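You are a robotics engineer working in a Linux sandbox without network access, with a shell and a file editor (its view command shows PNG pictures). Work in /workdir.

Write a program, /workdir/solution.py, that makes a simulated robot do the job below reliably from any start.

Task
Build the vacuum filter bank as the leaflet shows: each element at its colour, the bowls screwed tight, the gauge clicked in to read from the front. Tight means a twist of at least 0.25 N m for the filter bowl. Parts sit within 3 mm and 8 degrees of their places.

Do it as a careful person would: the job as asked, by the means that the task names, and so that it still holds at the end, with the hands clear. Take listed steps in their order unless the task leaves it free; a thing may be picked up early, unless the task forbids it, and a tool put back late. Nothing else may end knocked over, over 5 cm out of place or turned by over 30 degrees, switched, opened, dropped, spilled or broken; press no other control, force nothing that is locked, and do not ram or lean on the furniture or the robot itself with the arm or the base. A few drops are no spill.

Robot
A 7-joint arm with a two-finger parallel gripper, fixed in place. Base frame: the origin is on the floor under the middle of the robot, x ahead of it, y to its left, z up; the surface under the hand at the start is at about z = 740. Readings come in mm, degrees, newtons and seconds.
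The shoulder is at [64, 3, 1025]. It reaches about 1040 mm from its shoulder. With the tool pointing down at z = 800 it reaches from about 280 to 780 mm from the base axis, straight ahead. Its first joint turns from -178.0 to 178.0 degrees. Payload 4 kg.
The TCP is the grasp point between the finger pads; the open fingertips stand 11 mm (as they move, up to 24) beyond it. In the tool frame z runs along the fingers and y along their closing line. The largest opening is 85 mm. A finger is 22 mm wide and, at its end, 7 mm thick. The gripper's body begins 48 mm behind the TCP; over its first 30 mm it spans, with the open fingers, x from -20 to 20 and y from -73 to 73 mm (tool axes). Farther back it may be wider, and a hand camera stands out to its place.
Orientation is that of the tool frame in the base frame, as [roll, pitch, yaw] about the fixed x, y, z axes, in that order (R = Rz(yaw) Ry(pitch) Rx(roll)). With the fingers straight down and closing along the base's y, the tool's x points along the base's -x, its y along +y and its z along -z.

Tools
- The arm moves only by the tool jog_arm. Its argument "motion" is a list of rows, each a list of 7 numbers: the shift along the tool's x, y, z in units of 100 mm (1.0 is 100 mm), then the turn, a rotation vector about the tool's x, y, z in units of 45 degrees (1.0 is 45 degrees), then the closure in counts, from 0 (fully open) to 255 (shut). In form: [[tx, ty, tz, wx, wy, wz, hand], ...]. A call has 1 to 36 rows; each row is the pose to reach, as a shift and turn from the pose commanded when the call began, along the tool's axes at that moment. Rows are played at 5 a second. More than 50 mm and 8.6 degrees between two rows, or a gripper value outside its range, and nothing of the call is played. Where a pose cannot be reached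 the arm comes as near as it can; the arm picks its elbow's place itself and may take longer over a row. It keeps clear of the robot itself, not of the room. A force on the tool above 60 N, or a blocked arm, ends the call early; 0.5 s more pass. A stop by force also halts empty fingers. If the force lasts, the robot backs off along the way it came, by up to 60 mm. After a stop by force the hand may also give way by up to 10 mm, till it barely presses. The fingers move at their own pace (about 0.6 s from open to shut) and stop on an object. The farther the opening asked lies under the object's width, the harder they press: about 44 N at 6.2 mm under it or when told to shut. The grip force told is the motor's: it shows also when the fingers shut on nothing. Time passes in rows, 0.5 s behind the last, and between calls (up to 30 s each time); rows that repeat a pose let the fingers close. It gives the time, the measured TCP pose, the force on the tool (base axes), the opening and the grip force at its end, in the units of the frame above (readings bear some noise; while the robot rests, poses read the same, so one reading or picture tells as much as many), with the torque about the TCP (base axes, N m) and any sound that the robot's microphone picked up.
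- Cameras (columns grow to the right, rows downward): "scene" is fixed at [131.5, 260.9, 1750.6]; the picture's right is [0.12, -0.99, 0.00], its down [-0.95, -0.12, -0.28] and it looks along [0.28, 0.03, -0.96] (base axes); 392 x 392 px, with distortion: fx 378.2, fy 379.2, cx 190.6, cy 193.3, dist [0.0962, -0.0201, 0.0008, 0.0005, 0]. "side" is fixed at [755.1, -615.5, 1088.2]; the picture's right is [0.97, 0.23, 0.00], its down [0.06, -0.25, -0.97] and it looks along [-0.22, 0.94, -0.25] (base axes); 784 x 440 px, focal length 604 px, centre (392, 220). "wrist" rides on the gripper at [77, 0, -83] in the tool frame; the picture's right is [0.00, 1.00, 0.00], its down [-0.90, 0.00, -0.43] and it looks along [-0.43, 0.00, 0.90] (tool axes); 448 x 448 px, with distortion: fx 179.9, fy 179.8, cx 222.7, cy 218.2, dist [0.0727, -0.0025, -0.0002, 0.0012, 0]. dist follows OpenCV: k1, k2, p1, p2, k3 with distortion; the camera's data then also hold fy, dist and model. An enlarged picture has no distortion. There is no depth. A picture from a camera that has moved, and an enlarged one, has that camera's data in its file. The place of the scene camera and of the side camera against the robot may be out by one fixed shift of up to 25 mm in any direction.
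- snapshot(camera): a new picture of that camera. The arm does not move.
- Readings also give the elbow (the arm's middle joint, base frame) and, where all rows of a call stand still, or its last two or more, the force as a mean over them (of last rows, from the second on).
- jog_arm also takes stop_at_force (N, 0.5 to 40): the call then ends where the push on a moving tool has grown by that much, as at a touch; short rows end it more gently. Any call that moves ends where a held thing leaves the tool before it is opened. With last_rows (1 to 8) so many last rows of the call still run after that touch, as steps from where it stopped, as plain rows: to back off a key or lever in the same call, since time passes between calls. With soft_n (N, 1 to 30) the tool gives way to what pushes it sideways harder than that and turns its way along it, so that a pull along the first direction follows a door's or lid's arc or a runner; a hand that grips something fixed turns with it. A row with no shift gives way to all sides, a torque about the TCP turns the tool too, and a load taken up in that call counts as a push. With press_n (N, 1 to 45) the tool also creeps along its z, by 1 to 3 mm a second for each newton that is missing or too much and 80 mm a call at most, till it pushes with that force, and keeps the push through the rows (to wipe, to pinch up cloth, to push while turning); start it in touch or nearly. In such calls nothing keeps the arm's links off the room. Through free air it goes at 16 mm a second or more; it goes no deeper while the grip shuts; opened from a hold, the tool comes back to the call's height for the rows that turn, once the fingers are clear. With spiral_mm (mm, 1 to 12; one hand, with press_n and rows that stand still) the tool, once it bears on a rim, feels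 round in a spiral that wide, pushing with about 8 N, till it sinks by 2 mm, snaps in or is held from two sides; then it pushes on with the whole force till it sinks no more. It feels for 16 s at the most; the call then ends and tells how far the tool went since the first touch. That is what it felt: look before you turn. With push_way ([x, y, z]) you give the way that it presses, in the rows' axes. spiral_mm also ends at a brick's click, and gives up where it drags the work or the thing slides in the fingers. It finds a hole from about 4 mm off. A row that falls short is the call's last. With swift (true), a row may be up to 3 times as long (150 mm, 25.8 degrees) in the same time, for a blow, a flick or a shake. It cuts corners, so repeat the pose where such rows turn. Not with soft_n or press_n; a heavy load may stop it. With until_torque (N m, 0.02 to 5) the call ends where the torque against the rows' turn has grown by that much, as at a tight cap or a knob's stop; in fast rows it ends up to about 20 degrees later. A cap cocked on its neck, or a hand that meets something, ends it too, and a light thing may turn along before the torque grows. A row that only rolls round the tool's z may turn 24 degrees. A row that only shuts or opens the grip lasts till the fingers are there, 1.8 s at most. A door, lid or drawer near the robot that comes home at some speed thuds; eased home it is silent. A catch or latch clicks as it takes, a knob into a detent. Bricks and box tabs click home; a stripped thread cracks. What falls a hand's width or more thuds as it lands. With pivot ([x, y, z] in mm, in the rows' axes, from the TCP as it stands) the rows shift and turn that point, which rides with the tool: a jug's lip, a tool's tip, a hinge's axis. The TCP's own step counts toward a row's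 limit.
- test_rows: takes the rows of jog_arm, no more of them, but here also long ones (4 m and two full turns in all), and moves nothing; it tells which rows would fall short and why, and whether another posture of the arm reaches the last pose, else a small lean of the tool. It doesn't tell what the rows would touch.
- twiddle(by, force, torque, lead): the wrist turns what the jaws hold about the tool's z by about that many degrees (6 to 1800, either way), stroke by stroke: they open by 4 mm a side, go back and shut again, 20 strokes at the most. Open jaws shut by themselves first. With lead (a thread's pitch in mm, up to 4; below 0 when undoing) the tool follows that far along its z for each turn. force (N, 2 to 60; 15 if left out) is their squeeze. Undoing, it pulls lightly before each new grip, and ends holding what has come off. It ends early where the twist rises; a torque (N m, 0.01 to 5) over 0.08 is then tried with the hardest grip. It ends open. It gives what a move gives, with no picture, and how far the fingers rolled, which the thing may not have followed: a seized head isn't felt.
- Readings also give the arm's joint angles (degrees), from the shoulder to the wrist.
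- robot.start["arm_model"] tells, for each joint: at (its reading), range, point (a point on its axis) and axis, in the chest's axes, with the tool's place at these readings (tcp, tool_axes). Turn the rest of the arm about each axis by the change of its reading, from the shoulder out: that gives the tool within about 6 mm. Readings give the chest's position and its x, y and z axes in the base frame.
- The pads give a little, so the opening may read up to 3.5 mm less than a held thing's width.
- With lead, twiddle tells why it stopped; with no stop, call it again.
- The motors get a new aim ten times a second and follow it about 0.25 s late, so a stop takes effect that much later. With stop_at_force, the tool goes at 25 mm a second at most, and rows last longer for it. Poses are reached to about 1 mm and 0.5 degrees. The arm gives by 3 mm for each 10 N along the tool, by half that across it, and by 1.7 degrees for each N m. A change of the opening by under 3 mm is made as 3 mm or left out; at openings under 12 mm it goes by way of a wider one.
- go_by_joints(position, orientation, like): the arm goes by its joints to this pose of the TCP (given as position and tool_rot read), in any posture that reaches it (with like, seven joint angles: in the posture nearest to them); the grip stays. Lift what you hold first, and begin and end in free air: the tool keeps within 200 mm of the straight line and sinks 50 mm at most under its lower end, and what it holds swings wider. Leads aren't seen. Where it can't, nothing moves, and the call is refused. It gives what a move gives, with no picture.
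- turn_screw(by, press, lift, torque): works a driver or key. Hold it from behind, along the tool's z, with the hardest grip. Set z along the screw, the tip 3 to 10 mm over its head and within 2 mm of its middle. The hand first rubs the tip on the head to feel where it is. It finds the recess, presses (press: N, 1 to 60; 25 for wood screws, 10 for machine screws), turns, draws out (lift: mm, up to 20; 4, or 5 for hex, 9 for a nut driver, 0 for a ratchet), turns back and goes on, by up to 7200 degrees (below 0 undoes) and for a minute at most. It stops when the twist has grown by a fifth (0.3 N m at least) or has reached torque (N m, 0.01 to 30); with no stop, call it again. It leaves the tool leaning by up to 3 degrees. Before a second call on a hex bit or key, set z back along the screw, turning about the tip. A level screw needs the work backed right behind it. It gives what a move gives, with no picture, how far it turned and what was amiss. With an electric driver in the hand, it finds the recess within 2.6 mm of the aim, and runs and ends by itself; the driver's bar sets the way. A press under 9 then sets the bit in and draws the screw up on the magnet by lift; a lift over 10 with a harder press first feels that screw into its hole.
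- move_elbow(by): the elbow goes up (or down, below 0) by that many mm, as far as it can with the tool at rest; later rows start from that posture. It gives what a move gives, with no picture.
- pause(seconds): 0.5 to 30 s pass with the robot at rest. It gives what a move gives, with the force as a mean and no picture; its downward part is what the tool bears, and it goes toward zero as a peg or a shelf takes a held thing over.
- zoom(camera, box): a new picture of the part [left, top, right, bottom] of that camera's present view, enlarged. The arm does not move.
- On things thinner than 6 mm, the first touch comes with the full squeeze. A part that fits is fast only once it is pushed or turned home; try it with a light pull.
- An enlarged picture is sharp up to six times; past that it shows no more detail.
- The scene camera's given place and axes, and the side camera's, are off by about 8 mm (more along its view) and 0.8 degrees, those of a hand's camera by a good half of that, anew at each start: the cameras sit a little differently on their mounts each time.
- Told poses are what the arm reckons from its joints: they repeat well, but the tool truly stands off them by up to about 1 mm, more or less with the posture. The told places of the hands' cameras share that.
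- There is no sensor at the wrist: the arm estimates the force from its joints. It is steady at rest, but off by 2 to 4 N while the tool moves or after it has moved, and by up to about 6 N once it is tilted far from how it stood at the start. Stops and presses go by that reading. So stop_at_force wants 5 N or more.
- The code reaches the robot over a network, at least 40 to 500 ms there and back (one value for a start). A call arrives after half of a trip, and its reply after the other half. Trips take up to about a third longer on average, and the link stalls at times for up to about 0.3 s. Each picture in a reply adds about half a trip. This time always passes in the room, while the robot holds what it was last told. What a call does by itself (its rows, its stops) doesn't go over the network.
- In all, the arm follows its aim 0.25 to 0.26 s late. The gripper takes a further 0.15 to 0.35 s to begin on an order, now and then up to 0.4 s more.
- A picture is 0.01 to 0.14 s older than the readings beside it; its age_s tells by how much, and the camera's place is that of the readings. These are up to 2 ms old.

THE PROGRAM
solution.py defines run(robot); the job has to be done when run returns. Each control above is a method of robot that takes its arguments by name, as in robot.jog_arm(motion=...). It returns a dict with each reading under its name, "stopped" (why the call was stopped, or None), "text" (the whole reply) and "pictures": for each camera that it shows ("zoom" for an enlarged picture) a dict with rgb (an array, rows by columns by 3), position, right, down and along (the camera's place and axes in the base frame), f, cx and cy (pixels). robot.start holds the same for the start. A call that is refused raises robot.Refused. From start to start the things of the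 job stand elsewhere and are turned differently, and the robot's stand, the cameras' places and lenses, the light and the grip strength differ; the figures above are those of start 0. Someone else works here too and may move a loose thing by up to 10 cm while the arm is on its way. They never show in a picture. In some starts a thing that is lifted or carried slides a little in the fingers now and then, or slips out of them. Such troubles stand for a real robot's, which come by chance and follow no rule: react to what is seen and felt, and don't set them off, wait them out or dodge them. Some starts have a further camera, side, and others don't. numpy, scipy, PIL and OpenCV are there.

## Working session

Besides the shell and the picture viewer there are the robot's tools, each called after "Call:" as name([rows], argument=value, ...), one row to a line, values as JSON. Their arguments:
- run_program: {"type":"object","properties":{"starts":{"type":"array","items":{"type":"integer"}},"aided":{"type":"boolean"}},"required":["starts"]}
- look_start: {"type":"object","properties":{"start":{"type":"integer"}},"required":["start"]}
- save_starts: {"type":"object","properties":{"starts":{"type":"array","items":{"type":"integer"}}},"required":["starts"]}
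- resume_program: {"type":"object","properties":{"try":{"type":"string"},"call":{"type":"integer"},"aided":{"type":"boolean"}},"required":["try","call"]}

Start 0 reads:
time: 0.0
position: [459.9, -17.1, 1054.6]
tool_rot: [-180.0, 0.1, 180.0]
force: [0.0, 0.0, 0.0]
ft_torque: [0.0, 0.0, 0.0]
gripper_width: 85.2
gripper_force: 0.0
joint angles: [124.4, -44.0, 80.8, 91.7, 43.5, 95.0, 137.8]
elbow: [231.0, -230.9, 1331.7]
chest position: [0.0, -0.1, 1024.8]
chest axes: [[1.0, 0.0, 0.0], [0.0, 1.0, 0.0], [0.0, 0.0, 1.0]]
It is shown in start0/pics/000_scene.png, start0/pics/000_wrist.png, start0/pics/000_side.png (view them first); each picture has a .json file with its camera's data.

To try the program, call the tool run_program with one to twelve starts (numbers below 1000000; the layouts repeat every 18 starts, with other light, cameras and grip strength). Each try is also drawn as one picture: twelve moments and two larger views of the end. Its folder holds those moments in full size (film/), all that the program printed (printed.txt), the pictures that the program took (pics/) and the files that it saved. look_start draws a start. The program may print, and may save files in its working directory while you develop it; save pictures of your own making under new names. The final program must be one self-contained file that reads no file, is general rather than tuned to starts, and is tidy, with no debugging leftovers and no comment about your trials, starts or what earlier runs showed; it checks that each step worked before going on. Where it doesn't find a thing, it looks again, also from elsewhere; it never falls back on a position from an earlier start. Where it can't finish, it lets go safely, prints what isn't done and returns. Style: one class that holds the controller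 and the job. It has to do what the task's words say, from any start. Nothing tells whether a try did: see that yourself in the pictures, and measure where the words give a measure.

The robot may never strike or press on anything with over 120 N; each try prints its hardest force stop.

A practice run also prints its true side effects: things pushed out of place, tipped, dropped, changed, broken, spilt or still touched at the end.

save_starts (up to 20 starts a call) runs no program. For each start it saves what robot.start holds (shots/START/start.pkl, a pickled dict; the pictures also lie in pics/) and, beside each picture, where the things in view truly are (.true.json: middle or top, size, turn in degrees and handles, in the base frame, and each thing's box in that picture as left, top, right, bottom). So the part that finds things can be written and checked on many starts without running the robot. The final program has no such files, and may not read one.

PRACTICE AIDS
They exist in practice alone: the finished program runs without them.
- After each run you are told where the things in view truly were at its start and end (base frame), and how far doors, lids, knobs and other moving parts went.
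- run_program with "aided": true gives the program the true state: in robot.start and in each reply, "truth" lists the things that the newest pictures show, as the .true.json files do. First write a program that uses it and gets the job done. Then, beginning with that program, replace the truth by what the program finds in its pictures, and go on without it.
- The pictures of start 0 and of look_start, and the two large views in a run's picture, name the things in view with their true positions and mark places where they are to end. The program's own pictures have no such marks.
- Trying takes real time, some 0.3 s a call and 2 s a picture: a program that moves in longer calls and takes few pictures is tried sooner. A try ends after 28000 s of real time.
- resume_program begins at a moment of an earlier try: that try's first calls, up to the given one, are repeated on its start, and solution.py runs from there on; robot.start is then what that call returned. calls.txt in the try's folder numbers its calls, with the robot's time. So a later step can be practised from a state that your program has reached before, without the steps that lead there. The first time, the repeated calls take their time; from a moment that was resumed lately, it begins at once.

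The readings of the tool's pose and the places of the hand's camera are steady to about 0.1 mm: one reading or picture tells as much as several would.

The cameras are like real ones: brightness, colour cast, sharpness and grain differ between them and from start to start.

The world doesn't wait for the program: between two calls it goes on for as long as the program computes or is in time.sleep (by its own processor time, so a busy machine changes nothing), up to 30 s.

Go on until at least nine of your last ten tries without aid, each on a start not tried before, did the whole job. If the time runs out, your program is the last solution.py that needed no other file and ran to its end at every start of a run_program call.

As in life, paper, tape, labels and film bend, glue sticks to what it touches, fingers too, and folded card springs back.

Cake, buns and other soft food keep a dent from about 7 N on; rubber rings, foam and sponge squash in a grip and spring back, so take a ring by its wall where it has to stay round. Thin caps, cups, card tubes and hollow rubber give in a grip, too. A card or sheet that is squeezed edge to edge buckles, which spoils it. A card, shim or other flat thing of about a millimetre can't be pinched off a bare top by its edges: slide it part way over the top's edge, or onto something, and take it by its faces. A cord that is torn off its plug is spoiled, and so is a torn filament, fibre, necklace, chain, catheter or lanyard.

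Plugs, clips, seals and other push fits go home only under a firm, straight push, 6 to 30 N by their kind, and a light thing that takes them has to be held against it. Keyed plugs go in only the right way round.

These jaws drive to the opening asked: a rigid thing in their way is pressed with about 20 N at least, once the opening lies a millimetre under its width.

```bash
cd /workdir; ls -laR . | head -50; for f in start0/pics/*.json; do echo $f; cat $f; echo; done; nproc; free -g; python3 -V
```

```text
.:
total 16
drwxr-xr-x  4 agent agent 4096 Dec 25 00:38 .
drwxr-xr-x 22 root  root  4096 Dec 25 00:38 ..
drwxr-xr-x  2 agent agent 4096 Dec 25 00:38 pics
drwxr-xr-x  3 agent agent 4096 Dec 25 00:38 start0

./pics:
total 8
drwxr-xr-x 2 agent agent 4096 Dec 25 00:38 .
drwxr-xr-x 4 agent agent 4096 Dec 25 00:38 ..

./start0:
total 12
drwxr-xr-x 3 agent agent 4096 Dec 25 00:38 .
drwxr-xr-x 4 agent agent 4096 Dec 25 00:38 ..
drwxr-xr-x 2 agent agent 4096 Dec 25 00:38 pics

./start0/pics:
total 1032
drwxr-xr-x 2 agent agent   4096 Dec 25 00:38 .
drwxr-xr-x 3 agent agent   4096 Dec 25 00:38 ..
-rw-r--r-- 1 agent agent    272 Jan  1  1970 000_scene.json
-rw-r--r-- 1 agent agent 218607 Jan  1  1970 000_scene.png
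-rw-r--r-- 1 agent agent    195 Jan  1  1970 000_side.json
-rw-r--r-- 1 agent agent 566935 Jan  1  1970 000_side.png
-rw-r--r-- 1 agent agent    272 Jan  1  1970 000_wrist.json
-rw-r--r-- 1 agent agent 243360 Jan  1  1970 000_wrist.png
start0/pics/000_scene.json
{"position": [131.5, 260.9, 1750.6], "right": [0.1244, -0.9922, 0.0], "down": [-0.9526, -0.1194, -0.2799], "along": [0.2777, 0.0348, -0.96], "f": 378.2, "cx": 190.6, "cy": 193.3, "fy": 379.2, "dist": [0.0962, -0.0201, 0.0008, 0.0005, 0], "model": "radial", "age_s": 0.026}
start0/pics/000_side.json
{"position": [755.1, -615.5, 1088.2], "right": [0.9728, 0.2316, 0.0], "down": [0.0589, -0.2474, -0.9671], "along": [-0.224, 0.9408, -0.2543], "f": 604.4, "cx": 392.0, "cy": 220.0, "age_s": 0.048}
start0/pics/000_wrist.json
{"position": [382.9, -17.3, 1137.7], "right": [-0.0022, 1.0, 0.0011], "down": [0.9024, 0.0016, 0.4309], "along": [0.4309, 0.0019, -0.9024], "f": 179.9, "cx": 222.7, "cy": 218.2, "fy": 179.8, "dist": [0.0727, -0.0025, -0.0002, 0.0012, 0], "model": "radial", "age_s": 0.024}
2
               total        used        free      shared  buff/cache   available
Mem:               3           0           3           0           0           3
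Swap:              0           0           0
Python 3.13.15
```

View /workdir/start0/pics/000_scene.png

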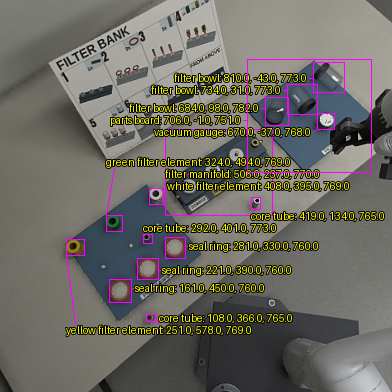

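View /workdir/start0/pics/000_wrist.png

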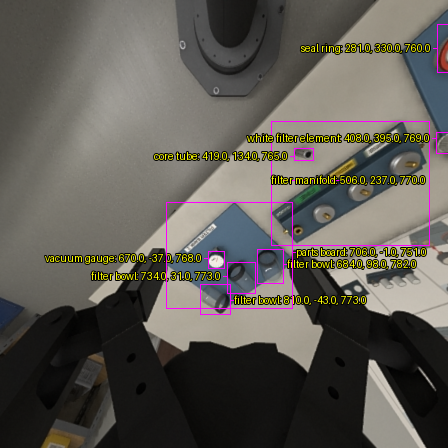

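View /workdir/start0/pics/000_side.png

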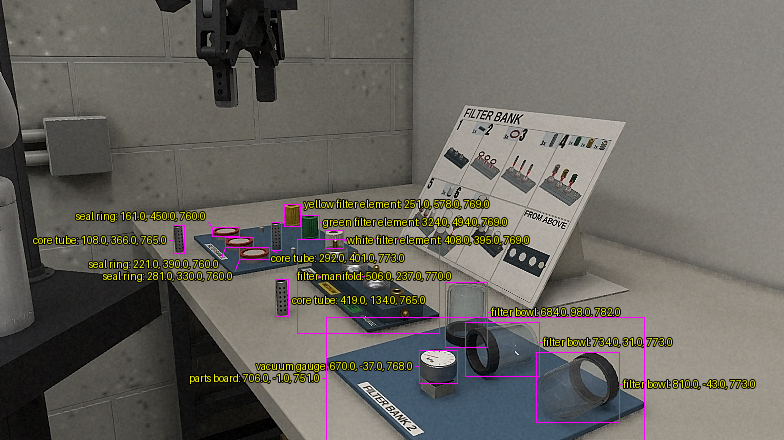

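Call:
save_starts(starts=[0,1,2,3,4,5,6,7,8,9,10,11,12,13,14,15,16,17])

```text
shots/0: start.pkl, pics/000_scene.true.json, pics/000_wrist.true.json, pics/000_side.true.json
shots/1: start.pkl, pics/000_scene.true.json, pics/000_wrist.true.json, pics/000_side.true.json
shots/2: start.pkl, pics/000_scene.true.json, pics/000_wrist.true.json, pics/000_side.true.json
shots/3: start.pkl, pics/000_scene.true.json, pics/000_wrist.true.json, pics/000_side.true.json
shots/4: start.pkl, pics/000_scene.true.json, pics/000_wrist.true.json, pics/000_side.true.json
shots/5: start.pkl, pics/000_scene.true.json, pics/000_wrist.true.json, pics/000_side.true.json
shots/6: start.pkl, pics/000_scene.true.json, pics/000_wrist.true.json, pics/000_side.true.json
shots/7: start.pkl, pics/000_scene.true.json, pics/000_wrist.true.json, pics/000_side.true.json
shots/8: start.pkl, pics/000_scene.true.json, pics/000_wrist.true.json, pics/000_side.true.json
shots/9: start.pkl, pics/000_scene.true.json, pics/000_wrist.true.json, pics/000_side.true.json
shots/10: start.pkl, pics/000_scene.true.json, pics/000_wrist.true.json, pics/000_side.true.json
shots/11: start.pkl, pics/000_scene.true.json, pics/000_wrist.true.json, pics/000_side.true.json
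shots/12: start.pkl, pics/000_scene.true.json, pics/000_wrist.true.json, pics/000_side.true.json
shots/13: start.pkl, pics/000_scene.true.json, pics/000_wrist.true.json, pics/000_side.true.json
shots/14: start.pkl, pics/000_scene.true.json, pics/000_wrist.true.json, pics/000_side.true.json
shots/15: start.pkl, pics/000_scene.true.json, pics/000_wrist.true.json, pics/000_side.true.json
shots/16: start.pkl, pics/000_scene.true.json, pics/000_wrist.true.json, pics/000_side.true.json
shots/17: start.pkl, pics/000_scene.true.json, pics/000_wrist.true.json, pics/000_side.true.json
```

```bash
cd /workdir; ls -R shots/0; cat shots/0/pics/000_scene.true.json; echo; python3 -c "
import pickle
d=pickle.load(open('shots/0/start.pkl','rb'))
for k,v in d.items():
    if k=='pictures':
        for c,p in v.items():
            print(c,{a:(b if a!='rgb' else b.shape) for a,b in p.items()})
    else: print(k,':',v)
"; pip list 2>/dev/null
```

```text
shots/0:
pics
start.pkl

shots/0/pics:
000_scene.json
000_scene.png
000_scene.true.json
000_side.json
000_side.png
000_side.true.json
000_wrist.json
000_wrist.png
000_wrist.true.json
{"time_s": 0.0, "things": [{"name": "filter manifold", "centre": [506.0, 237.0, 770.0], "size": [292.0, 112.0, 61.0], "yaw": -49.0, "tilt": 0, "foot_top_z": [740.0, 801.0], "box": [165, 129, 272, 215]}, {"name": "seal ring", "centre": [161.0, 450.0, 760.0], "size": [52.0, 52.0, 5.0], "yaw": 135.0, "tilt": 0, "foot_top_z": [758.0, 763.0], "box": [109, 279, 131, 302]}, {"name": "core tube", "centre": [108.0, 366.0, 765.0], "size": [16.0, 16.0, 50.0], "yaw": -77.0, "tilt": 0, "foot_top_z": [740.0, 790.0], "box": [146, 314, 155, 321]}, {"name": "white filter element", "centre": [408.0, 395.0, 769.0], "size": [33.0, 33.0, 42.0], "yaw": -43.0, "tilt": 0, "foot_top_z":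 [748.0, 790.0], "box": [149, 188, 163, 204]}, {"name": "seal ring", "centre": [221.0, 390.0, 760.0], "size": [52.0, 52.0, 5.0], "yaw": 135.0, "tilt": 0, "foot_top_z": [758.0, 763.0], "box": [137, 258, 158, 279]}, {"name": "core tube", "centre": [292.0, 401.0, 773.0], "size": [16.0, 16.0, 50.0], "yaw": -47.0, "tilt": 0, "foot_top_z": [748.0, 798.0], "box": [143, 234, 152, 243]}, {"name": "yellow filter element", "centre": [251.0, 578.0, 769.0], "size": [33.0, 33.0, 42.0], "yaw": 135.0, "tilt": 0, "foot_top_z": [748.0, 790.0], "box": [66, 239, 84, 255]}, {"name": "seal ring", "centre": [281.0, 330.0, 760.0], "size": [52.0, 52.0, 5.0], "yaw": 135.0, "tilt": 0, "foot_top_z": [758.0, 763.0], "box": [165, 237, 185, 258]}, {"name": "core tube", "centre": [419.0, 134.0, 765.0], "size": [16.0, 16.0, 50.0], "yaw": -105.0, "tilt": 0, "foot_top_z": [740.0, 790.0], "box": [251, 197, 260, 209]}, {"name": "green filter element", "centre": [324.0, 494.0, 769.0], "size": [33.0, 33.0, 42.0], "yaw": 135.0, "tilt": 0, "foot_top_z": [748.0, 790.0], "box": [106, 215, 122, 231]}, {"name": "filter bowl", "centre": [684.0, 98.0, 782.0], "size": [52.0, 52.0, 69.0], "yaw": 135.0, "tilt": 0, "foot_top_z": [748.0, 817.0], "box": [265, 97, 288, 125]}, {"name": "filter bowl", "centre": [734.0, 31.0, 773.0], "size": [52.0, 52.0, 69.0], "yaw": 38.0, "tilt": 91, "foot_top_z": [747.0, 800.0], "box": [287, 84, 317, 114]}, {"name": "filter bowl", "centre": [810.0, -43.0, 773.0], "size": [52.0, 52.0, 69.0], "yaw": -131.0, "tilt": 91, "foot_top_z": [747.0, 800.0], "box": [313, 62, 344, 92]}, {"name": "vacuum gauge", "centre": [670.0, -37.0, 768.0], "size": [40.0, 40.0, 35.0], "yaw": -45.0, "tilt": 0, "foot_top_z": [751.0, 786.0], "box": [317, 113, 334, 129]}, {"name": "parts board", "centre": [706.0, -1.0, 751.0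], "size": [260.0, 240.0, 22.0], "yaw": -45.0, "tilt": 0, "foot_top_z": [740.0, 762.0], "box": [247, 59, 371, 172]}]}
stopped : None
text : time: 0.0
position: [459.9, -17.1, 1054.6]
tool_rot: [-180.0, 0.1, 180.0]
force: [0.0, 0.0, 0.0]
ft_torque: [0.0, 0.0, 0.0]
gripper_width: 85.2
gripper_force: 0.0
joint angles: [124.4, -44.0, 80.8, 91.7, 43.5, 95.0, 137.8]
elbow: [231.0, -230.9, 1331.7]
chest position: [0.0, -0.1, 1024.8]
chest axes: [[1.0, 0.0, 0.0], [0.0, 1.0, 0.0], [0.0, 0.0, 1.0]]
time : 0.0
position : [459.9, -17.1, 1054.6]
tool_rot : [-180.0, 0.1, 180.0]
force : [0.0, 0.0, 0.0]
ft_torque : [0.0, 0.0, 0.0]
gripper_width : 85.2
gripper_force : 0.0
joint angles : [124.4, -44.0, 80.8, 91.7, 43.5, 95.0, 137.8]
elbow : [231.0, -230.9, 1331.7]
chest position : [0.0, -0.1, 1024.8]
chest axes : [[1.0, 0.0, 0.0], [0.0, 1.0, 0.0], [0.0, 0.0, 1.0]]
scene {'position': array([ 131.5,  260.9, 1750.6]), 'right': array([ 0.1244, -0.9922,  0.    ]), 'down': array([-0.9526, -0.1194, -0.2799]), 'along': array([ 0.2777,  0.0348, -0.96  ]), 'f': 378.2, 'cx': 190.6, 'cy': 193.3, 'fy': 379.2, 'dist': array([ 0.0962, -0.0201,  0.0008,  0.0005,  0.    ]), 'model': 'radial', 'age_s': 0.026, 'rgb': (392, 392, 3)}
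wrist {'position': array([ 382.9,  -17.3, 1137.7]), 'right': array([-0.0022,  1.    ,  0.0011]), 'down': array([0.9024, 0.0016, 0.4309]), 'along': array([ 0.4309,  0.0019, -0.9024]), 'f': 179.9, 'cx': 222.7, 'cy': 218.2, 'fy': 179.8, 'dist': array([ 0.0727, -0.0025, -0.0002,  0.0012,  0.    ]), 'model': 'radial', 'age_s': 0.024, 'rgb': (448, 448, 3)}
side {'position': array([ 755.1, -615.5, 1088.2]), 'right': array([0.9728, 0.2316, 0.    ]), 'down': array([ 0.0589, -0.2474, -0.9671]), 'along': array([-0.224 ,  0.9408, -0.2543]), 'f': 604.4, 'cx': 392.0, 'cy': 220.0, 'age_s': 0.048, 'rgb': (440, 784, 3)}
arm_model : {'at': [124.43, -43.95, 80.82, 91.74, 43.47, 95.03, 137.75], 'range': [[-175.0, 175.0], [-126.0, 126.0], [-175.0, 175.0], [2.0, 145.0], [-175.0, 175.0], [-117.0, 117.0], [-175.0, 175.0]], 'point': [[60.0, 0.0, -128.4], [64.4, 3.0, 0.0], [152.2, -113.8, 151.5], [231.4, -231.1, 307.3], [381.6, -88.3, 330.2], [459.6, -17.2, 339.6], [459.6, -16.9, 172.1]], 'axis': [[0.0, 0.0, 1.0], [-0.8249, -0.5653, 0.0], [-0.3924, 0.5725, -0.7199], [-0.5334, 0.496, 0.6852], [-0.7371, -0.6699, -0.0888], [-0.6726, 0.74, -0.0001], [-0.001, -0.0008, 1.0]], 'slides': [False, False, False, False, False, False, False], 'tcp': [459.8, -16.8, 30.1], 'tool_axes': [[-1.0, -0.0003, -0.001], [-0.0003, 1.0, 0.0008], [0.001, 0.0008, -1.0]]}
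```

```bash
cd /workdir; cat > show_truth.py <<'E'
import json,glob,sys,pickle
for s in range(18):
    seen={}
    for c in ['scene','wrist','side']:
        try: t=json.load(open(f'shots/{s}/pics/000_{c}.true.json'))
        except: continue
        for th in t['things']:
            seen[(th['name'],tuple(th['centre']))]=th
    d=pickle.load(open(f'shots/{s}/start.pkl','rb'))
    print('START',s,d['position'],d['tool_rot'],list(d['pictures']),d['chest position'], d['pictures']['scene']['position'])
    for k in sorted(seen):
        th=seen[k]; print('   ',th['name'],th['centre'],th['size'],th['yaw'],th['tilt'],th['foot_top_z'],{a:b for a,b in th.items() if a not in('name','centre','size','yaw','tilt','foot_top_z','box')} or '')
E
python3 show_truth.py | head -170
```

```text
START 0 [459.9, -17.1, 1054.6] [-180.0, 0.1, 180.0] ['scene', 'wrist', 'side'] [0.0, -0.1, 1024.8] [ 131.5  260.9 1750.6]
    core tube [108.0, 366.0, 765.0] [16.0, 16.0, 50.0] -77.0 0 [740.0, 790.0] 
    core tube [292.0, 401.0, 773.0] [16.0, 16.0, 50.0] -47.0 0 [748.0, 798.0] 
    core tube [419.0, 134.0, 765.0] [16.0, 16.0, 50.0] -105.0 0 [740.0, 790.0] 
    filter bowl [684.0, 98.0, 782.0] [52.0, 52.0, 69.0] 135.0 0 [748.0, 817.0] 
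    filter bowl [734.0, 31.0, 773.0] [52.0, 52.0, 69.0] 38.0 91 [747.0, 800.0] 
    filter bowl [810.0, -43.0, 773.0] [52.0, 52.0, 69.0] -131.0 91 [747.0, 800.0] 
    filter manifold [506.0, 237.0, 770.0] [292.0, 112.0, 61.0] -49.0 0 [740.0, 801.0] 
    green filter element [324.0, 494.0, 769.0] [33.0, 33.0, 42.0] 135.0 0 [748.0, 790.0] 
    parts board [706.0, -1.0, 751.0] [260.0, 240.0, 22.0] -45.0 0 [740.0, 762.0] 
    seal ring [161.0, 450.0, 760.0] [52.0, 52.0, 5.0] 135.0 0 [758.0, 763.0] 
    seal ring [221.0, 390.0, 760.0] [52.0, 52.0, 5.0] 135.0 0 [758.0, 763.0] 
    seal ring [281.0, 330.0, 760.0] [52.0, 52.0, 5.0] 135.0 0 [758.0, 763.0] 
    vacuum gauge [670.0, -37.0, 768.0] [40.0, 40.0, 35.0] -45.0 0 [751.0, 786.0] 
    white filter element [408.0, 395.0, 769.0] [33.0, 33.0, 42.0] -43.0 0 [748.0, 790.0] 
    yellow filter element [251.0, 578.0, 769.0] [33.0, 33.0, 42.0] 135.0 0 [748.0, 790.0] 
START 1 [447.2, -28.8, 1032.7] [180.0, 0.0, 180.0] ['scene', 'wrist', 'side'] [0.2, 0.1, 1024.8] [ 715.5 -128.5 1811.5]
    core tube [353.0, -163.0, 765.0] [16.0, 16.0, 50.0] 110.0 0 [740.0, 790.0] 
    core tube [418.0, 330.0, 765.0] [16.0, 16.0, 50.0] 107.0 0 [740.0, 790.0] 
    core tube [448.0, 141.0, 773.0] [16.0, 16.0, 50.0] -97.0 0 [748.0, 798.0] 
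    filter bowl [478.0, -411.0, 782.0] [52.0, 52.0, 69.0] 99.0 0 [748.0, 817.0] 
    filter bowl [492.0, -495.0, 782.0] [52.0, 52.0, 69.0] 99.0 0 [748.0, 817.0] 
    filter bowl [505.0, -579.0, 782.0] [52.0, 52.0, 69.0] 99.0 0 [748.0, 817.0] 
    filter manifold [467.0, -186.0, 770.0] [292.0, 112.0, 61.0] -101.0 0 [740.0, 801.0] 
    green filter element [515.0, 96.0, 769.0] [33.0, 33.0, 42.0] 97.0 0 [748.0, 790.0] 
    leaflet [782.0, -152.0, 873.0] [420.0, 193.0, 265.0] -81.0 0 [740.0, 1005.0] 
    parts board [448.0, 120.0, 750.0] [260.0, 240.0, 21.0] -90.0 0 [740.0, 761.0] 
    seal ring [382.0, 35.0, 760.0] [52.0, 52.0, 5.0] 90.0 0 [758.0, 763.0] 
    seal ring [382.0, 120.0, 760.0] [52.0, 52.0, 5.0] 90.0 0 [758.0, 763.0] 
    seal ring [382.0, 205.0, 760.0] [52.0, 52.0, 5.0] 90.0 0 [758.0, 763.0] 
    vacuum gauge [413.0, -490.0, 765.0] [40.0, 40.0, 35.0] -61.0 0 [748.0, 783.0] 
    white filter element [511.0, 16.0, 769.0] [33.0, 33.0, 42.0] -10.0 0 [748.0, 790.0] 
    yellow filter element [529.0, 235.0, 769.0] [33.0, 33.0, 42.0] -140.0 0 [748.0, 790.0] 
START 2 [57.0, 456.0, 990.7] [-180.0, 0.0, 180.0] ['scene', 'wrist', 'side'] [-0.1, -0.1, 1024.7] [ 171.3  296.5 1819.9]
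    core tube [37.0, 503.0, 773.0] [16.0, 16.0, 50.0] 36.0 0 [748.0, 798.0] 
    core tube [146.0, 561.0, 773.0] [16.0, 16.0, 50.0] -121.0 0 [748.0, 798.0] 
    core tube [248.0, 298.0, 765.0] [16.0, 16.0, 50.0] 51.0 0 [740.0, 790.0] 
    filter bowl [590.0, 211.0, 782.0] [52.0, 52.0, 69.0] 132.0 0 [748.0, 817.0] 
    filter bowl [641.0, 140.0, 773.0] [52.0, 52.0, 69.0] -85.0 91 [742.0, 805.0] 
    filter bowl [703.0, 84.0, 782.0] [52.0, 52.0, 69.0] 132.0 0 [748.0, 817.0] 
    filter manifold [373.0, 312.0, 770.0] [292.0, 112.0, 61.0] -51.0 0 [740.0, 801.0] 
    green filter element [218.0, 600.0, 769.0] [33.0, 33.0, 42.0] 135.0 0 [748.0, 790.0] 
    parts board [161.0, 543.0, 750.0] [260.0, 240.0, 21.0] -45.0 0 [740.0, 761.0] 
    seal ring [54.0, 556.0, 760.0] [52.0, 52.0, 5.0] 135.0 0 [758.0, 763.0] 
    seal ring [115.0, 496.0, 760.0] [52.0, 52.0, 5.0] 135.0 0 [758.0, 763.0] 
    seal ring [175.0, 436.0, 760.0] [52.0, 52.0, 5.0] 135.0 0 [758.0, 763.0] 
    vacuum gauge [582.0, 103.0, 762.0] [40.0, 40.0, 35.0] -4.0 50 [733.0, 791.0] 
    white filter element [257.0, 548.0, 769.0] [33.0, 33.0, 42.0] 78.0 0 [748.0, 790.0] 
    yellow filter element [134.0, 678.0, 769.0] [33.0, 33.0, 42.0] 144.0 0 [748.0, 790.0] 
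START 3 [440.9, 129.9, 1063.2] [179.9, 0.0, 179.9] ['scene', 'wrist', 'side'] [-0.1, -0.1, 1025.0] [ 233.8   30.3 2127.2]
    core tube [98.0, 601.0, 765.0] [16.0, 16.0, 50.0] 133.0 0 [740.0, 790.0] 
    core tube [349.0, 515.0, 773.0] [16.0, 16.0, 50.0] -108.0 0 [748.0, 798.0] 
    core tube [499.0, 538.0, 765.0] [16.0, 16.0, 50.0] -57.0 0 [740.0, 790.0] 
    filter bowl [715.0, 198.0, 773.0] [52.0, 52.0, 69.0] -22.0 91 [747.0, 800.0] 
    filter bowl [759.0, 132.0, 782.0] [52.0, 52.0, 69.0] 137.0 0 [748.0, 817.0] 
    filter bowl [821.0, 74.0, 782.0] [52.0, 52.0, 69.0] 137.0 0 [748.0, 817.0] 
    filter manifold [514.0, 305.0, 770.0] [292.0, 112.0, 61.0] -47.0 0 [740.0, 801.0] 
    green filter element [359.0, 600.0, 769.0] [33.0, 33.0, 42.0] 135.0 0 [748.0, 790.0] 
    parts board [722.0, 92.0, 751.0] [260.0, 240.0, 22.0] -43.0 0 [740.0, 762.0] 
    seal ring [196.0, 556.0, 760.0] [52.0, 52.0, 5.0] 135.0 0 [758.0, 763.0] 
    seal ring [256.0, 496.0, 760.0] [52.0, 52.0, 5.0] 135.0 0 [758.0, 763.0] 
    seal ring [316.0, 436.0, 760.0] [52.0, 52.0, 5.0] 135.0 0 [758.0, 763.0] 
    vacuum gauge [700.0, 85.0, 765.0] [40.0, 40.0, 35.0] -31.0 0 [748.0, 783.0] 
    white filter element [419.0, 540.0, 769.0] [33.0, 33.0, 42.0] 135.0 0 [748.0, 790.0] 
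    yellow filter element [302.0, 637.0, 769.0] [33.0, 33.0, 42.0] -5.0 0 [748.0, 790.0] 
START 4 [26.0, 458.6, 1016.4] [-179.8, 0.0, 179.9] ['scene', 'wrist', 'side'] [-0.1, 0.2, 1024.8] [ 606.1  385.5 1796.8]
    core tube [201.0, 622.0, 773.0] [16.0, 16.0, 50.0] -126.0 0 [748.0, 798.0] 
    core tube [258.0, 727.0, 747.0] [16.0, 16.0, 50.0] 135.0 90 [737.0, 758.0] 
    core tube [391.0, 607.0, 765.0] [16.0, 16.0, 50.0] -41.0 0 [740.0, 790.0] 
    filter bowl [606.0, 234.0, 773.0] [52.0, 52.0, 69.0] -124.0 91 [747.0, 800.0] 
    filter bowl [678.0, 174.0, 782.0] [52.0, 52.0, 69.0] 145.0 0 [748.0, 817.0] 
    filter bowl [747.0, 125.0, 782.0] [52.0, 52.0, 69.0] 145.0 0 [748.0, 817.0] 
    filter manifold [423.0, 355.0, 770.0] [292.0, 112.0, 61.0] -41.0 0 [740.0, 801.0] 
    green filter element [274.0, 610.0, 769.0] [33.0, 33.0, 42.0] -38.0 0 [748.0, 790.0] 
    parts board [197.0, 578.0, 750.0] [260.0, 240.0, 21.0] -45.0 0 [740.0, 761.0] 
    seal ring [90.0, 592.0, 760.0] [52.0, 52.0, 5.0] 135.0 0 [758.0, 763.0] 
    seal ring [150.0, 532.0, 760.0] [52.0, 52.0, 5.0] 135.0 0 [758.0, 763.0] 
    seal ring [210.0, 472.0, 760.0] [52.0, 52.0, 5.0] 135.0 0 [758.0, 763.0] 
    vacuum gauge [622.0, 123.0, 765.0] [40.0, 40.0, 35.0] -79.0 0 [748.0, 783.0] 
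    white filter element [346.0, 546.0, 769.0] [33.0, 33.0, 42.0] -121.0 0 [748.0, 790.0] 
    yellow filter element [150.0, 737.0, 765.0] [33.0, 33.0, 42.0] 112.0 18 [738.0, 792.0] 
START 5 [457.0, 93.5, 1098.1] [-179.9, 0.1, 179.9] ['scene', 'wrist', 'side'] [0.1, 0.1, 1024.7] [ 143.3  311.5 1825.1]
    core tube [6.0, 534.0, 765.0] [16.0, 16.0, 50.0] -105.0 0 [740.0, 790.0] 
    core tube [187.0, 381.0, 765.0] [16.0, 16.0, 50.0] 45.0 0 [740.0, 790.0] 
    core tube [214.0, 590.0, 773.0] [16.0, 16.0, 50.0] 102.0 0 [748.0, 798.0] 
    filter bowl [643.0, 239.0, 773.0] [52.0, 52.0, 69.0] 154.0 91 [747.0, 800.0] 
    filter bowl [689.0, 166.0, 782.0] [52.0, 52.0, 69.0] 137.0 0 [748.0, 817.0] 
    filter bowl [752.0, 109.0, 782.0] [52.0, 52.0, 69.0] 137.0 0 [748.0, 817.0] 
    filter manifold [415.0, 341.0, 770.0] [292.0, 112.0, 61.0] -50.0 0 [740.0, 801.0] 
    green filter element [253.0, 635.0, 769.0] [33.0, 33.0, 42.0] 135.0 0 [748.0, 790.0] 
    parts board [652.0, 126.0, 751.0] [260.0, 240.0, 22.0] -43.0 0 [740.0, 762.0] 
    seal ring [90.0, 592.0, 760.0] [52.0, 52.0, 5.0] 135.0 0 [758.0, 763.0] 
    seal ring [150.0, 532.0, 760.0] [52.0, 52.0, 5.0] 135.0 0 [758.0, 763.0] 
    seal ring [210.0, 472.0, 760.0] [52.0, 52.0, 5.0] 135.0 0 [758.0, 763.0] 
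    vacuum gauge [587.0, 123.0, 768.0] [40.0, 40.0, 35.0] 50.0 92 [744.0, 791.0] 
    white filter element [302.0, 576.0, 769.0] [33.0, 33.0, 42.0] 56.0 0 [748.0, 790.0] 
    yellow filter element [223.0, 816.0, 761.0] [33.0, 33.0, 42.0] -172.0 0 [740.0, 782.0] 
START 6 [383.0, 200.5, 1077.7] [-179.9, 0.1, 179.9] ['scene', 'wrist', 'side'] [-0.2, -0.1, 1024.7] [ 153.9  358.  1781.1]
    core tube [90.0, 566.0, 765.0] [16.0, 16.0, 50.0] 23.0 0 [740.0, 790.0] 
    core tube [296.0, 515.0, 773.0] [16.0, 16.0, 50.0] -49.0 0 [748.0, 798.0] 
    core tube [524.0, 404.0, 765.0] [16.0, 16.0, 50.0] 52.0 0 [740.0, 790.0] 
    filter bowl [672.0, 153.0, 782.0] [52.0, 52.0, 69.0] 139.0 0 [748.0, 817.0] 
    filter bowl [736.0, 97.0, 782.0] [52.0, 52.0, 69.0] 139.0 0 [748.0, 817.0] 
    filter bowl [800.0, 41.0, 782.0] [52.0, 52.0, 69.0] 139.0 0 [748.0, 817.0] 
    filter manifold [488.0, 280.0, 770.0] [292.0, 112.0, 61.0] -56.0 0 [740.0, 801.0] 
    green filter element [324.0, 564.0, 769.0] [33.0, 33.0, 42.0] 135.0 0 [748.0, 790.0] 
    seal ring [161.0, 521.0, 760.0] [52.0, 52.0, 5.0] 135.0 0 [758.0, 763.0] 
    seal ring [221.0, 461.0, 760.0] [52.0, 52.0, 5.0] 135.0 0 [758.0, 763.0] 
    seal ring [281.0, 401.0, 760.0] [52.0, 52.0, 5.0] 135.0 0 [758.0, 763.0] 
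    vacuum gauge [669.0, 48.0, 765.0] [40.0, 40.0, 35.0] -143.0 0 [748.0, 783.0] 
    white filter element [393.0, 489.0, 769.0] [33.0, 33.0, 42.0] -154.0 0 [748.0, 790.0] 
    yellow filter element [291.0, 725.0, 761.0] [33.0, 33.0, 42.0] 41.0 0 [740.0, 782.0] 
START 7 [127.1, 441.9, 997.6] [-180.0, 0.0, 180.0] ['scene', 'wrist', 'side'] [-0.1, -0.1, 1024.8] [ 398.1  105.7 1800.3]
    core tube [158.0, 623.0, 747.0] [16.0, 16.0, 50.0] -127.0 90 [737.0, 758.0] 
    core tube [179.0, 393.0, 765.0] [16.0, 16.0, 50.0] 65.0 0 [740.0, 790.0] 
    core tube [257.0, 544.0, 773.0] [16.0, 16.0, 50.0] -113.0 0 [748.0, 798.0] 
    filter bowl [679.0, 173.0, 782.0] [52.0, 52.0, 69.0] 138.0 0 [748.0, 817.0] 
    filter bowl [742.0, 115.0, 782.0] [52.0, 52.0, 69.0] 138.0 0 [748.0, 817.0] 
    filter bowl [805.0, 58.0, 782.0] [52.0, 52.0, 69.0] 138.0 0 [748.0, 817.0] 
    filter manifold [501.0, 298.0, 770.0] [292.0, 112.0, 61.0] -48.0 0 [740.0, 801.0] 
    green filter element [324.0, 564.0, 769.0] [33.0, 33.0, 42.0] 135.0 0 [748.0, 790.0] 
    parts board [267.0, 508.0, 750.0] [260.0, 240.0, 21.0] -45.0 0 [740.0, 761.0] 
    seal ring [161.0, 521.0, 760.0] [52.0, 52.0, 5.0] 135.0 0 [758.0, 763.0] 
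    seal ring [221.0, 461.0, 760.0] [52.0, 52.0, 5.0] 135.0 0 [758.0, 763.0] 
    seal ring [281.0, 401.0, 760.0] [52.0, 52.0, 5.0] 135.0 0 [758.0, 763.0] 
    vacuum gauge [708.0, 65.0, 768.0] [40.0, 40.0, 35.0] -42.0 92 [740.0, 795.0] 
    white filter element [384.0, 504.0, 769.0] [33.0, 33.0, 42.0] 135.0 0 [748.0, 790.0] 
    yellow filter element [295.0, 617.0, 769.0] [33.0, 33.0, 42.0] -83.0 0 [748.0, 790.0] 
START 8 [469.2, 48.8, 1054.2] [180.0, 0.0, 180.0] ['scene', 'wrist', 'side'] [0.1, -0.2, 1025.0] [ 570.8   41.2 1822.1]
    core tube [450.0, 489.0, 765.0] [16.0, 16.0, 50.0] 178.0 0 [740.0, 790.0] 
    core tube [478.0, 301.0, 773.0] [16.0, 16.0, 50.0] -178.0 0 [748.0, 798.0] 
    core tube [630.0, 185.0, 765.0] [16.0, 16.0, 50.0] 113.0 0 [740.0, 790.0] 
    filter bowl [472.0, -198.0, 773.0] [52.0, 52.0, 69.0] 123.0 92 [746.0, 800.0] 
    filter bowl [493.0, -302.0, 782.0] [52.0, 52.0, 69.0] 97.0 0 [748.0, 817.0] 
    filter bowl [503.0, -387.0, 782.0] [52.0, 52.0, 69.0] 97.0 0 [748.0, 817.0] 
    filter manifold [479.0, 17.0, 770.0] [292.0, 112.0, 61.0] -90.0 0 [740.0, 801.0] 
    green filter element [528.0, 320.0, 769.0] [33.0, 33.0, 42.0] 90.0 0 [748.0, 790.0] 
    leaflet [780.0, -48.0, 873.0] [420.0, 193.0, 265.0] -93.0 0 [740.0, 1005.0] 
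    parts board [448.0, 320.0, 750.0] [260.0, 240.0, 21.0] -90.0 0 [740.0, 761.0] 
    seal ring [382.0, 235.0, 760.0] [52.0, 52.0, 5.0] 90.0 0 [758.0, 763.0] 
    seal ring [382.0, 320.0, 760.0] [52.0, 52.0, 5.0] 90.0 0 [758.0, 763.0] 
    seal ring [382.0, 405.0, 760.0] [52.0, 52.0, 5.0] 90.0 0 [758.0, 763.0] 
    vacuum gauge [389.0, -314.0, 768.0] [40.0, 40.0, 35.0] -83.0 0 [751.0, 786.0] 
    white filter element [528.0, 235.0, 769.0] [33.0, 33.0, 42.0] 90.0 0 [748.0, 790.0] 
    yellow filter element [533.0, 432.0, 769.0] [33.0, 33.0, 42.0] 5.0 0 [748.0, 790.0] 
START 9 [266.3, -325.9, 1076.4] [179.9, 0.0, 180.0] ['scene', 'wrist', 'side'] [0.0, 0.0, 1024.9] [ 684.2 -180.6 1773.3]
    core tube [235.0, 137.0, 765.0] [16.0, 16.0, 50.0] -72.0 0 [740.0, 790.0] 
    core tube [414.0, 159.0, 773.0] [16.0, 16.0, 50.0] -111.0 0 [748.0, 798.0] 
    core tube [555.0, -72.0, 765.0] [16.0, 16.0, 50.0] 12.0 0 [740.0, 790.0] 
    filter bowl [435.0, -586.0, 773.0] [52.0, 52.0, 69.0] -29.0 91 [747.0, 800.0] 
    filter bowl [453.0, -500.0, 782.0] [52.0, 52.0, 69.0] 90.0 0 [748.0, 817.0] 
    filter bowl [453.0, -415.0, 782.0] [52.0, 52.0, 69.0] 90.0 0 [748.0, 817.0] 
    filter manifold [411.0, -196.0, 770.0] [292.0, 112.0, 61.0] 90.0 0 [740.0, 801.0] 
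    green filter element [481.0, 114.0, 769.0] [33.0, 33.0, 42.0] 88.0 0 [748.0, 790.0] 
    parts board [398.0, -500.0, 751.0] [260.0, 240.0, 22.0] -90.0 0 [740.0, 762.0] 
    seal ring [332.0, 34.0, 760.0] [52.0, 52.0, 5.0] 88.0 0 [758.0, 763.0] 
    seal ring [335.0, 119.0, 760.0] [52.0, 52.0, 5.0] 88.0 0 [758.0, 763.0] 
    seal ring [338.0, 204.0, 760.0] [52.0, 52.0, 5.0] 88.0 0 [758.0, 763.0] 
    vacuum gauge [348.0, -500.0, 768.0] [40.0, 40.0, 35.0] -90.0 0 [751.0, 786.0] 
    white filter element [485.0, 55.0, 769.0] [33.0, 33.0, 42.0] 129.0 0 [748.0, 790.0] 
    yellow filter element [483.0, 239.0, 769.0] [33.0, 33.0, 42.0] -75.0 0 [748.0, 790.0] 
START 10 [448.3, 104.2, 1047.0] [179.9, 0.1, 180.0] ['scene', 'wrist', 'side'] [-0.1, -0.1, 1024.8] [ 507.4 -410.5 1743.7]
    core tube [330.0, 304.0, 773.0] [16.0, 16.0, 50.0] 171.0 0 [748.0, 798.0] 
    core tube [456.0, 220.0, 773.0] [16.0, 16.0, 50.0] 90.0 0 [748.0, 798.0] 
    core tube [630.0, 66.0, 765.0] [16.0, 16.0, 50.0] 76.0 0 [740.0, 790.0] 
    filter bowl [503.0, -485.0, 782.0] [52.0, 52.0, 69.0] 90.0 0 [748.0, 817.0] 
    filter bowl [503.0, -400.0, 782.0] [52.0, 52.0, 69.0] 90.0 0 [748.0, 817.0] 
    filter bowl [503.0, -315.0, 782.0] [52.0, 52.0, 69.0] 90.0 0 [748.0, 817.0] 
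    filter manifold [447.0, -92.0, 770.0] [292.0, 112.0, 61.0] -95.0 0 [740.0, 801.0] 
    green filter element [528.0, 220.0, 769.0] [33.0, 33.0, 42.0] 90.0 0 [748.0, 790.0] Traceback (most recent call last):
  File "/workdir/show_truth.py", line 12, in <module>
    th=seen[k]; print('   ',th['name'],th['centre'],th['size'],th['yaw'],th['tilt'],th['foot_top_z'],{a:b for a,b in th.items() if a not in('name','centre','size','yaw','tilt','foot_top_z','box')} or '')
                ~~~~~^^^^^^^^^^^^^^^^^^^^^^^^^^^^^^^^^^^^^^^^^^^^^^^^^^^^^^^^^^^^^^^^^^^^^^^^^^^^^^^^^^^^^^^^^^^^^^^^^^^^^^^^^^^^^^^^^^^^^^^^^^^^^^^^^^^^^^^^^^^^^^^^^^^^^^^^^^^^^^^^^^^^^^^^^^^^^^^^^^^^^^
BrokenPipeError: [Errno 32] Broken pipe
```

```bash
cd /workdir; mkdir -p v; python3 -c "
from PIL import Image
W=Image.new('RGB',(392*4,392*3))
for s in range(12):
    W.paste(Image.open(f'shots/{s}/pics/000_scene.png'),(392*(s%4),392*(s//4)))
W.save('v/scenes.png')
"
```

```text
(no output)
```

View /workdir/v/scenes.png

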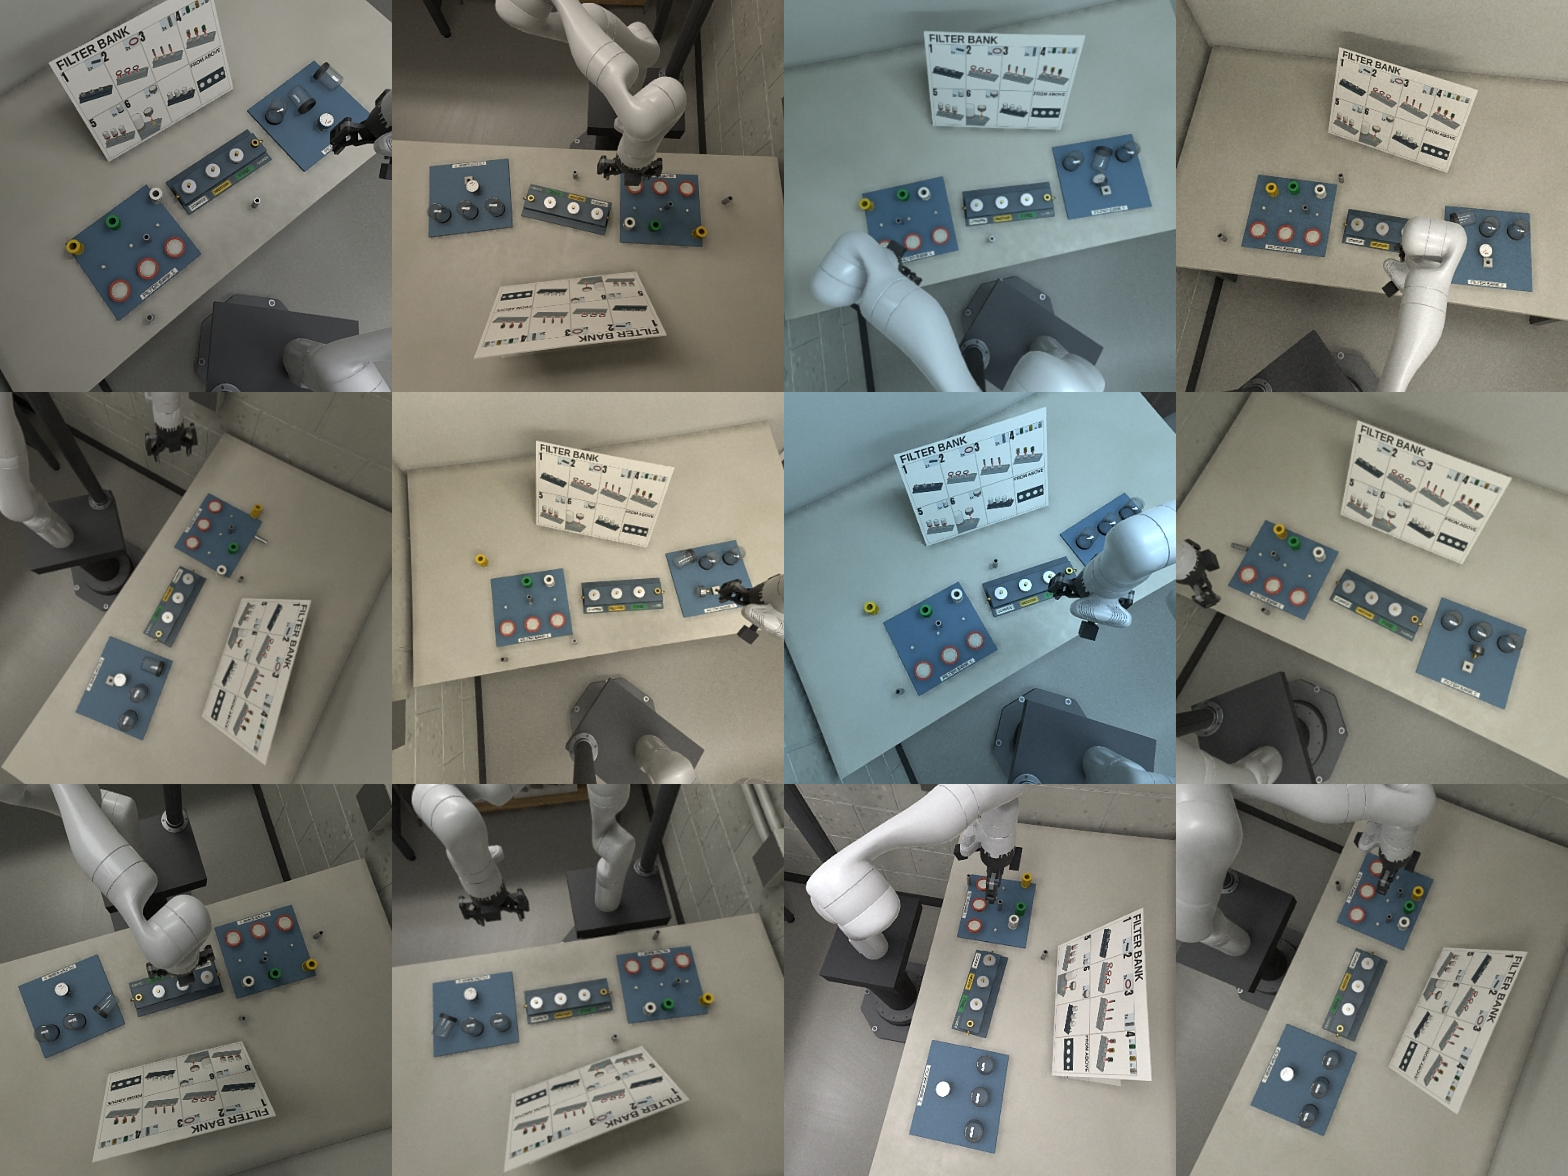

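```bash
cd /workdir; python3 show_truth.py | sed -n '162,400p' | grep -v "seal ring" | sed -e 's/\.0//g' -e 's/\[16, 16, 50\]//; s/\[52, 52, 69\]//; s/\[33, 33, 42\]//; s/\[40, 40, 35\]//; s/\[292, 112, 61\]//; s/filter //' | cut -c1-110
```

```text
START 10 [448.3, 104.2, 1047] [179.9, 0.1, 180] ['scene', 'wrist', 'side'] [-0.1, -0.1, 1024.8] [ 507.4 -410.5
    core tube [330, 304, 773]  171 0 [748, 798] 
    core tube [456, 220, 773]  90 0 [748, 798] 
    core tube [630, 66, 765]  76 0 [740, 790] 
    bowl [503, -485, 782]  90 0 [748, 817] 
    bowl [503, -400, 782]  90 0 [748, 817] 
    bowl [503, -315, 782]  90 0 [748, 817] 
    manifold [447, -92, 770]  -95 0 [740, 801] 
    green element [528, 220, 769]  90 0 [748, 790] 
    leaflet [783, -86, 873] [420, 193, 265] -87 0 [740, 1005] 
    parts board [448, 220, 750] [260, 240, 21] -90 0 [740, 761] 
    vacuum gauge [398, -400, 768]  -90 0 [751, 786] 
    white element [512, 167, 769]  44 0 [748, 790] 
    yellow element [531, 340, 769]  50 0 [748, 790] 
START 11 [451.6, 301.8, 993.1] [-180, -0.1, -180] ['scene', 'wrist', 'side'] [0, -0, 1024.7] [ 525.4  -45.8 18
    core tube [290, 297, 765]  -68 0 [740, 790] 
    core tube [483, 259, 773]  -172 0 [748, 798] 
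    core tube [483, 351, 773]  -33 0 [748, 798] 
    bowl [494, -214, 782]  91 0 [748, 817] 
    bowl [495, -299, 782]  91 0 [748, 817] 
    bowl [496, -384, 782]  91 0 [748, 817] 
    manifold [479, -3, 770]  -89 0 [740, 801] 
    green element [528, 320, 769]  90 0 [748, 790] 
    leaflet [770, 37, 873] [420, 193, 265] -93 0 [740, 1005] 
    parts board [448, 320, 750] [260, 240, 21] -90 0 [740, 761] 
    vacuum gauge [390, -301, 768]  -89 0 [751, 786] 
    white element [533, 265, 769]  -103 0 [748, 790] 
    yellow element [536, 374, 769]  -161 0 [748, 790] 
START 12 [44, 473.2, 998.3] [180, 0, -180] ['scene', 'wrist', 'side'] [0.1, -0.1, 1024.8] [ 154.5  295.9 1770.
    core tube [224, 486, 773]  131 0 [748, 798] 
    core tube [413, 706, 765]  149 0 [740, 790] 
    core tube [425, 496, 765]  -120 0 [740, 790] 
    bowl [614, 168, 782]  135 0 [748, 817] 
    bowl [674, 108, 782]  135 0 [748, 817] 
    bowl [734, 48, 782]  135 0 [748, 817] 
    manifold [421, 290, 770]  -38 0 [740, 801] 
    green element [253, 564, 769]  135 0 [748, 790] 
    parts board [197, 508, 750] [260, 240, 21] -45 0 [740, 761] 
    vacuum gauge [600, 34, 768]  -45 0 [751, 786] 
    white element [281, 516, 769]  69 0 [748, 790] 
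    yellow element [158, 640, 769]  160 0 [748, 790] 
START 13 [435.5, 240.5, 993.3] [180, 0, -180] ['scene', 'wrist', 'side'] [-0, -0.1, 1024.8] [ 334.9  183.1 178
    core tube [146, 537, 773]  -110 0 [748, 798] 
    core tube [219, 609, 773]  -111 0 [748, 798] 
    core tube [303, 356, 765]  -17 0 [740, 790] 
    bowl [637, 261, 782]  137 0 [748, 817] 
    bowl [698, 203, 782]  137 0 [748, 817] 
    bowl [760, 144, 782]  137 0 [748, 817] 
    manifold [485, 427, 770]  -47 0 [740, 801] 
    green element [289, 670, 769]  135 0 [748, 790] 
    parts board [661, 163, 751] [260, 240, 22] -43 0 [740, 762] 
    vacuum gauge [649, 153, 765]  -146 0 [748, 783] 
    white element [342, 622, 769]  -122 0 [748, 790] 
    yellow element [206, 749, 769]  52 0 [748, 790] 
START 14 [540.8, 46.3, 1005.9] [180, -0.1, -180] ['scene', 'wrist', 'side'] [0, 0.1, 1024.7] [ 182.5  354.8 17
    core tube [185, 501, 773]  4 0 [748, 798] 
    core tube [268, 648, 747]  -43 90 [737, 758] 
    core tube [351, 212, 765]  -37 0 [740, 790] 
    bowl [649, 133, 782]  135 0 [748, 817] 
    bowl [693, 69, 773]  14 91 [747, 800] 
    bowl [769, 13, 782]  135 0 [748, 817] 
    manifold [472, 267, 770]  -39 0 [740, 801] 
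    green element [305, 499, 769]  -135 0 [748, 790] 
    parts board [670, 34, 751] [260, 240, 22] -45 0 [740, 762] 
    vacuum gauge [635, -1, 768]  -45 0 [751, 786] 
    white element [375, 442, 769]  82 0 [748, 790] 
    yellow element [259, 542, 769]  169 0 [748, 790] 
START 15 [338.4, 312.1, 990.8] [179.9, 0, -180] ['scene', 'wrist', 'side'] [-0.1, 0, 1024.7] [ 258.4  136.3 18
    core tube [175, 680, 773]  -55 0 [748, 798] 
    core tube [201, 523, 773]  -64 0 [748, 798] 
    core tube [319, 274, 765]  -174 0 [740, 790] 
    bowl [578, 204, 782]  135 0 [748, 817] 
    bowl [639, 144, 782]  135 0 [748, 817] 
    bowl [715, 84, 773]  71 91 [747, 800] 
    manifold [390, 341, 770]  -39 0 [740, 801] 
    green element [218, 600, 769]  135 0 [748, 790] 
    leaflet [651, 534, 873] [420, 193, 265] -42 0 [740, 1005] 
    parts board [161, 543, 750] [260, 240, 21] -45 0 [740, 761] 
    vacuum gauge [564, 69, 768]  -45 0 [751, 786] 
    white element [278, 540, 769]  135 0 [748, 790] 
    yellow element [29, 661, 761]  -150 0 [740, 782] 
START 16 [303.1, -321.1, 1075.4] [180, 0, -179.9] ['scene', 'wrist', 'side'] [-0.1, -0.1, 1024.8] [ 243.3  146
    core tube [496, 125, 773]  159 0 [748, 798] 
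    core tube [609, 31, 765]  -72 0 [740, 790] 
    core tube [609, 325, 765]  -179 0 [740, 790] 
    bowl [501, -533, 782]  89 0 [748, 817] 
    bowl [503, -448, 782]  89 0 [748, 817] 
    bowl [504, -363, 782]  89 0 [748, 817] 
    manifold [473, -126, 770]  -91 0 [740, 801] 
    green element [542, 151, 769]  157 0 [748, 790] 
    parts board [448, -447, 751] [260, 240, 22] -91 0 [740, 762] 
    vacuum gauge [398, -446, 768]  -91 0 [751, 786] 
    white element [541, 96, 769]  99 0 [748, 790] 
    yellow element [528, 255, 769]  90 0 [748, 790] 
START 17 [538, -78.4, 1024.9] [-180, 0, -179.9] ['scene', 'wrist', 'side'] [0.1, 0.1, 1024.8] [ 614.3   89.7 1
    core tube [277, 265, 765]  -79 0 [740, 790] 
    core tube [300, 25, 765]  -39 0 [740, 790] 
    core tube [435, 309, 773]  136 0 [748, 798] 
    bowl [503, -435, 782]  90 0 [748, 817] 
    bowl [503, -265, 782]  90 0 [748, 817] 
    bowl [504, -361, 773]  -21 91 [747, 800] 
    manifold [447, -50, 770]  -86 0 [740, 801] 
    green element [528, 270, 769]  90 0 [748, 790] 
    leaflet [757, -28, 873] [420, 193, 265] -102 0 [740, 1005] 
    parts board [448, -350, 751] [260, 240, 22] -90 0 [740, 762] 
    vacuum gauge [398, -350, 768]  -90 0 [751, 786] 
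    white element [546, 145, 769]  114 0 [748, 790] 
    yellow element [488, 452, 761]  -152 0 [740, 782] 
```

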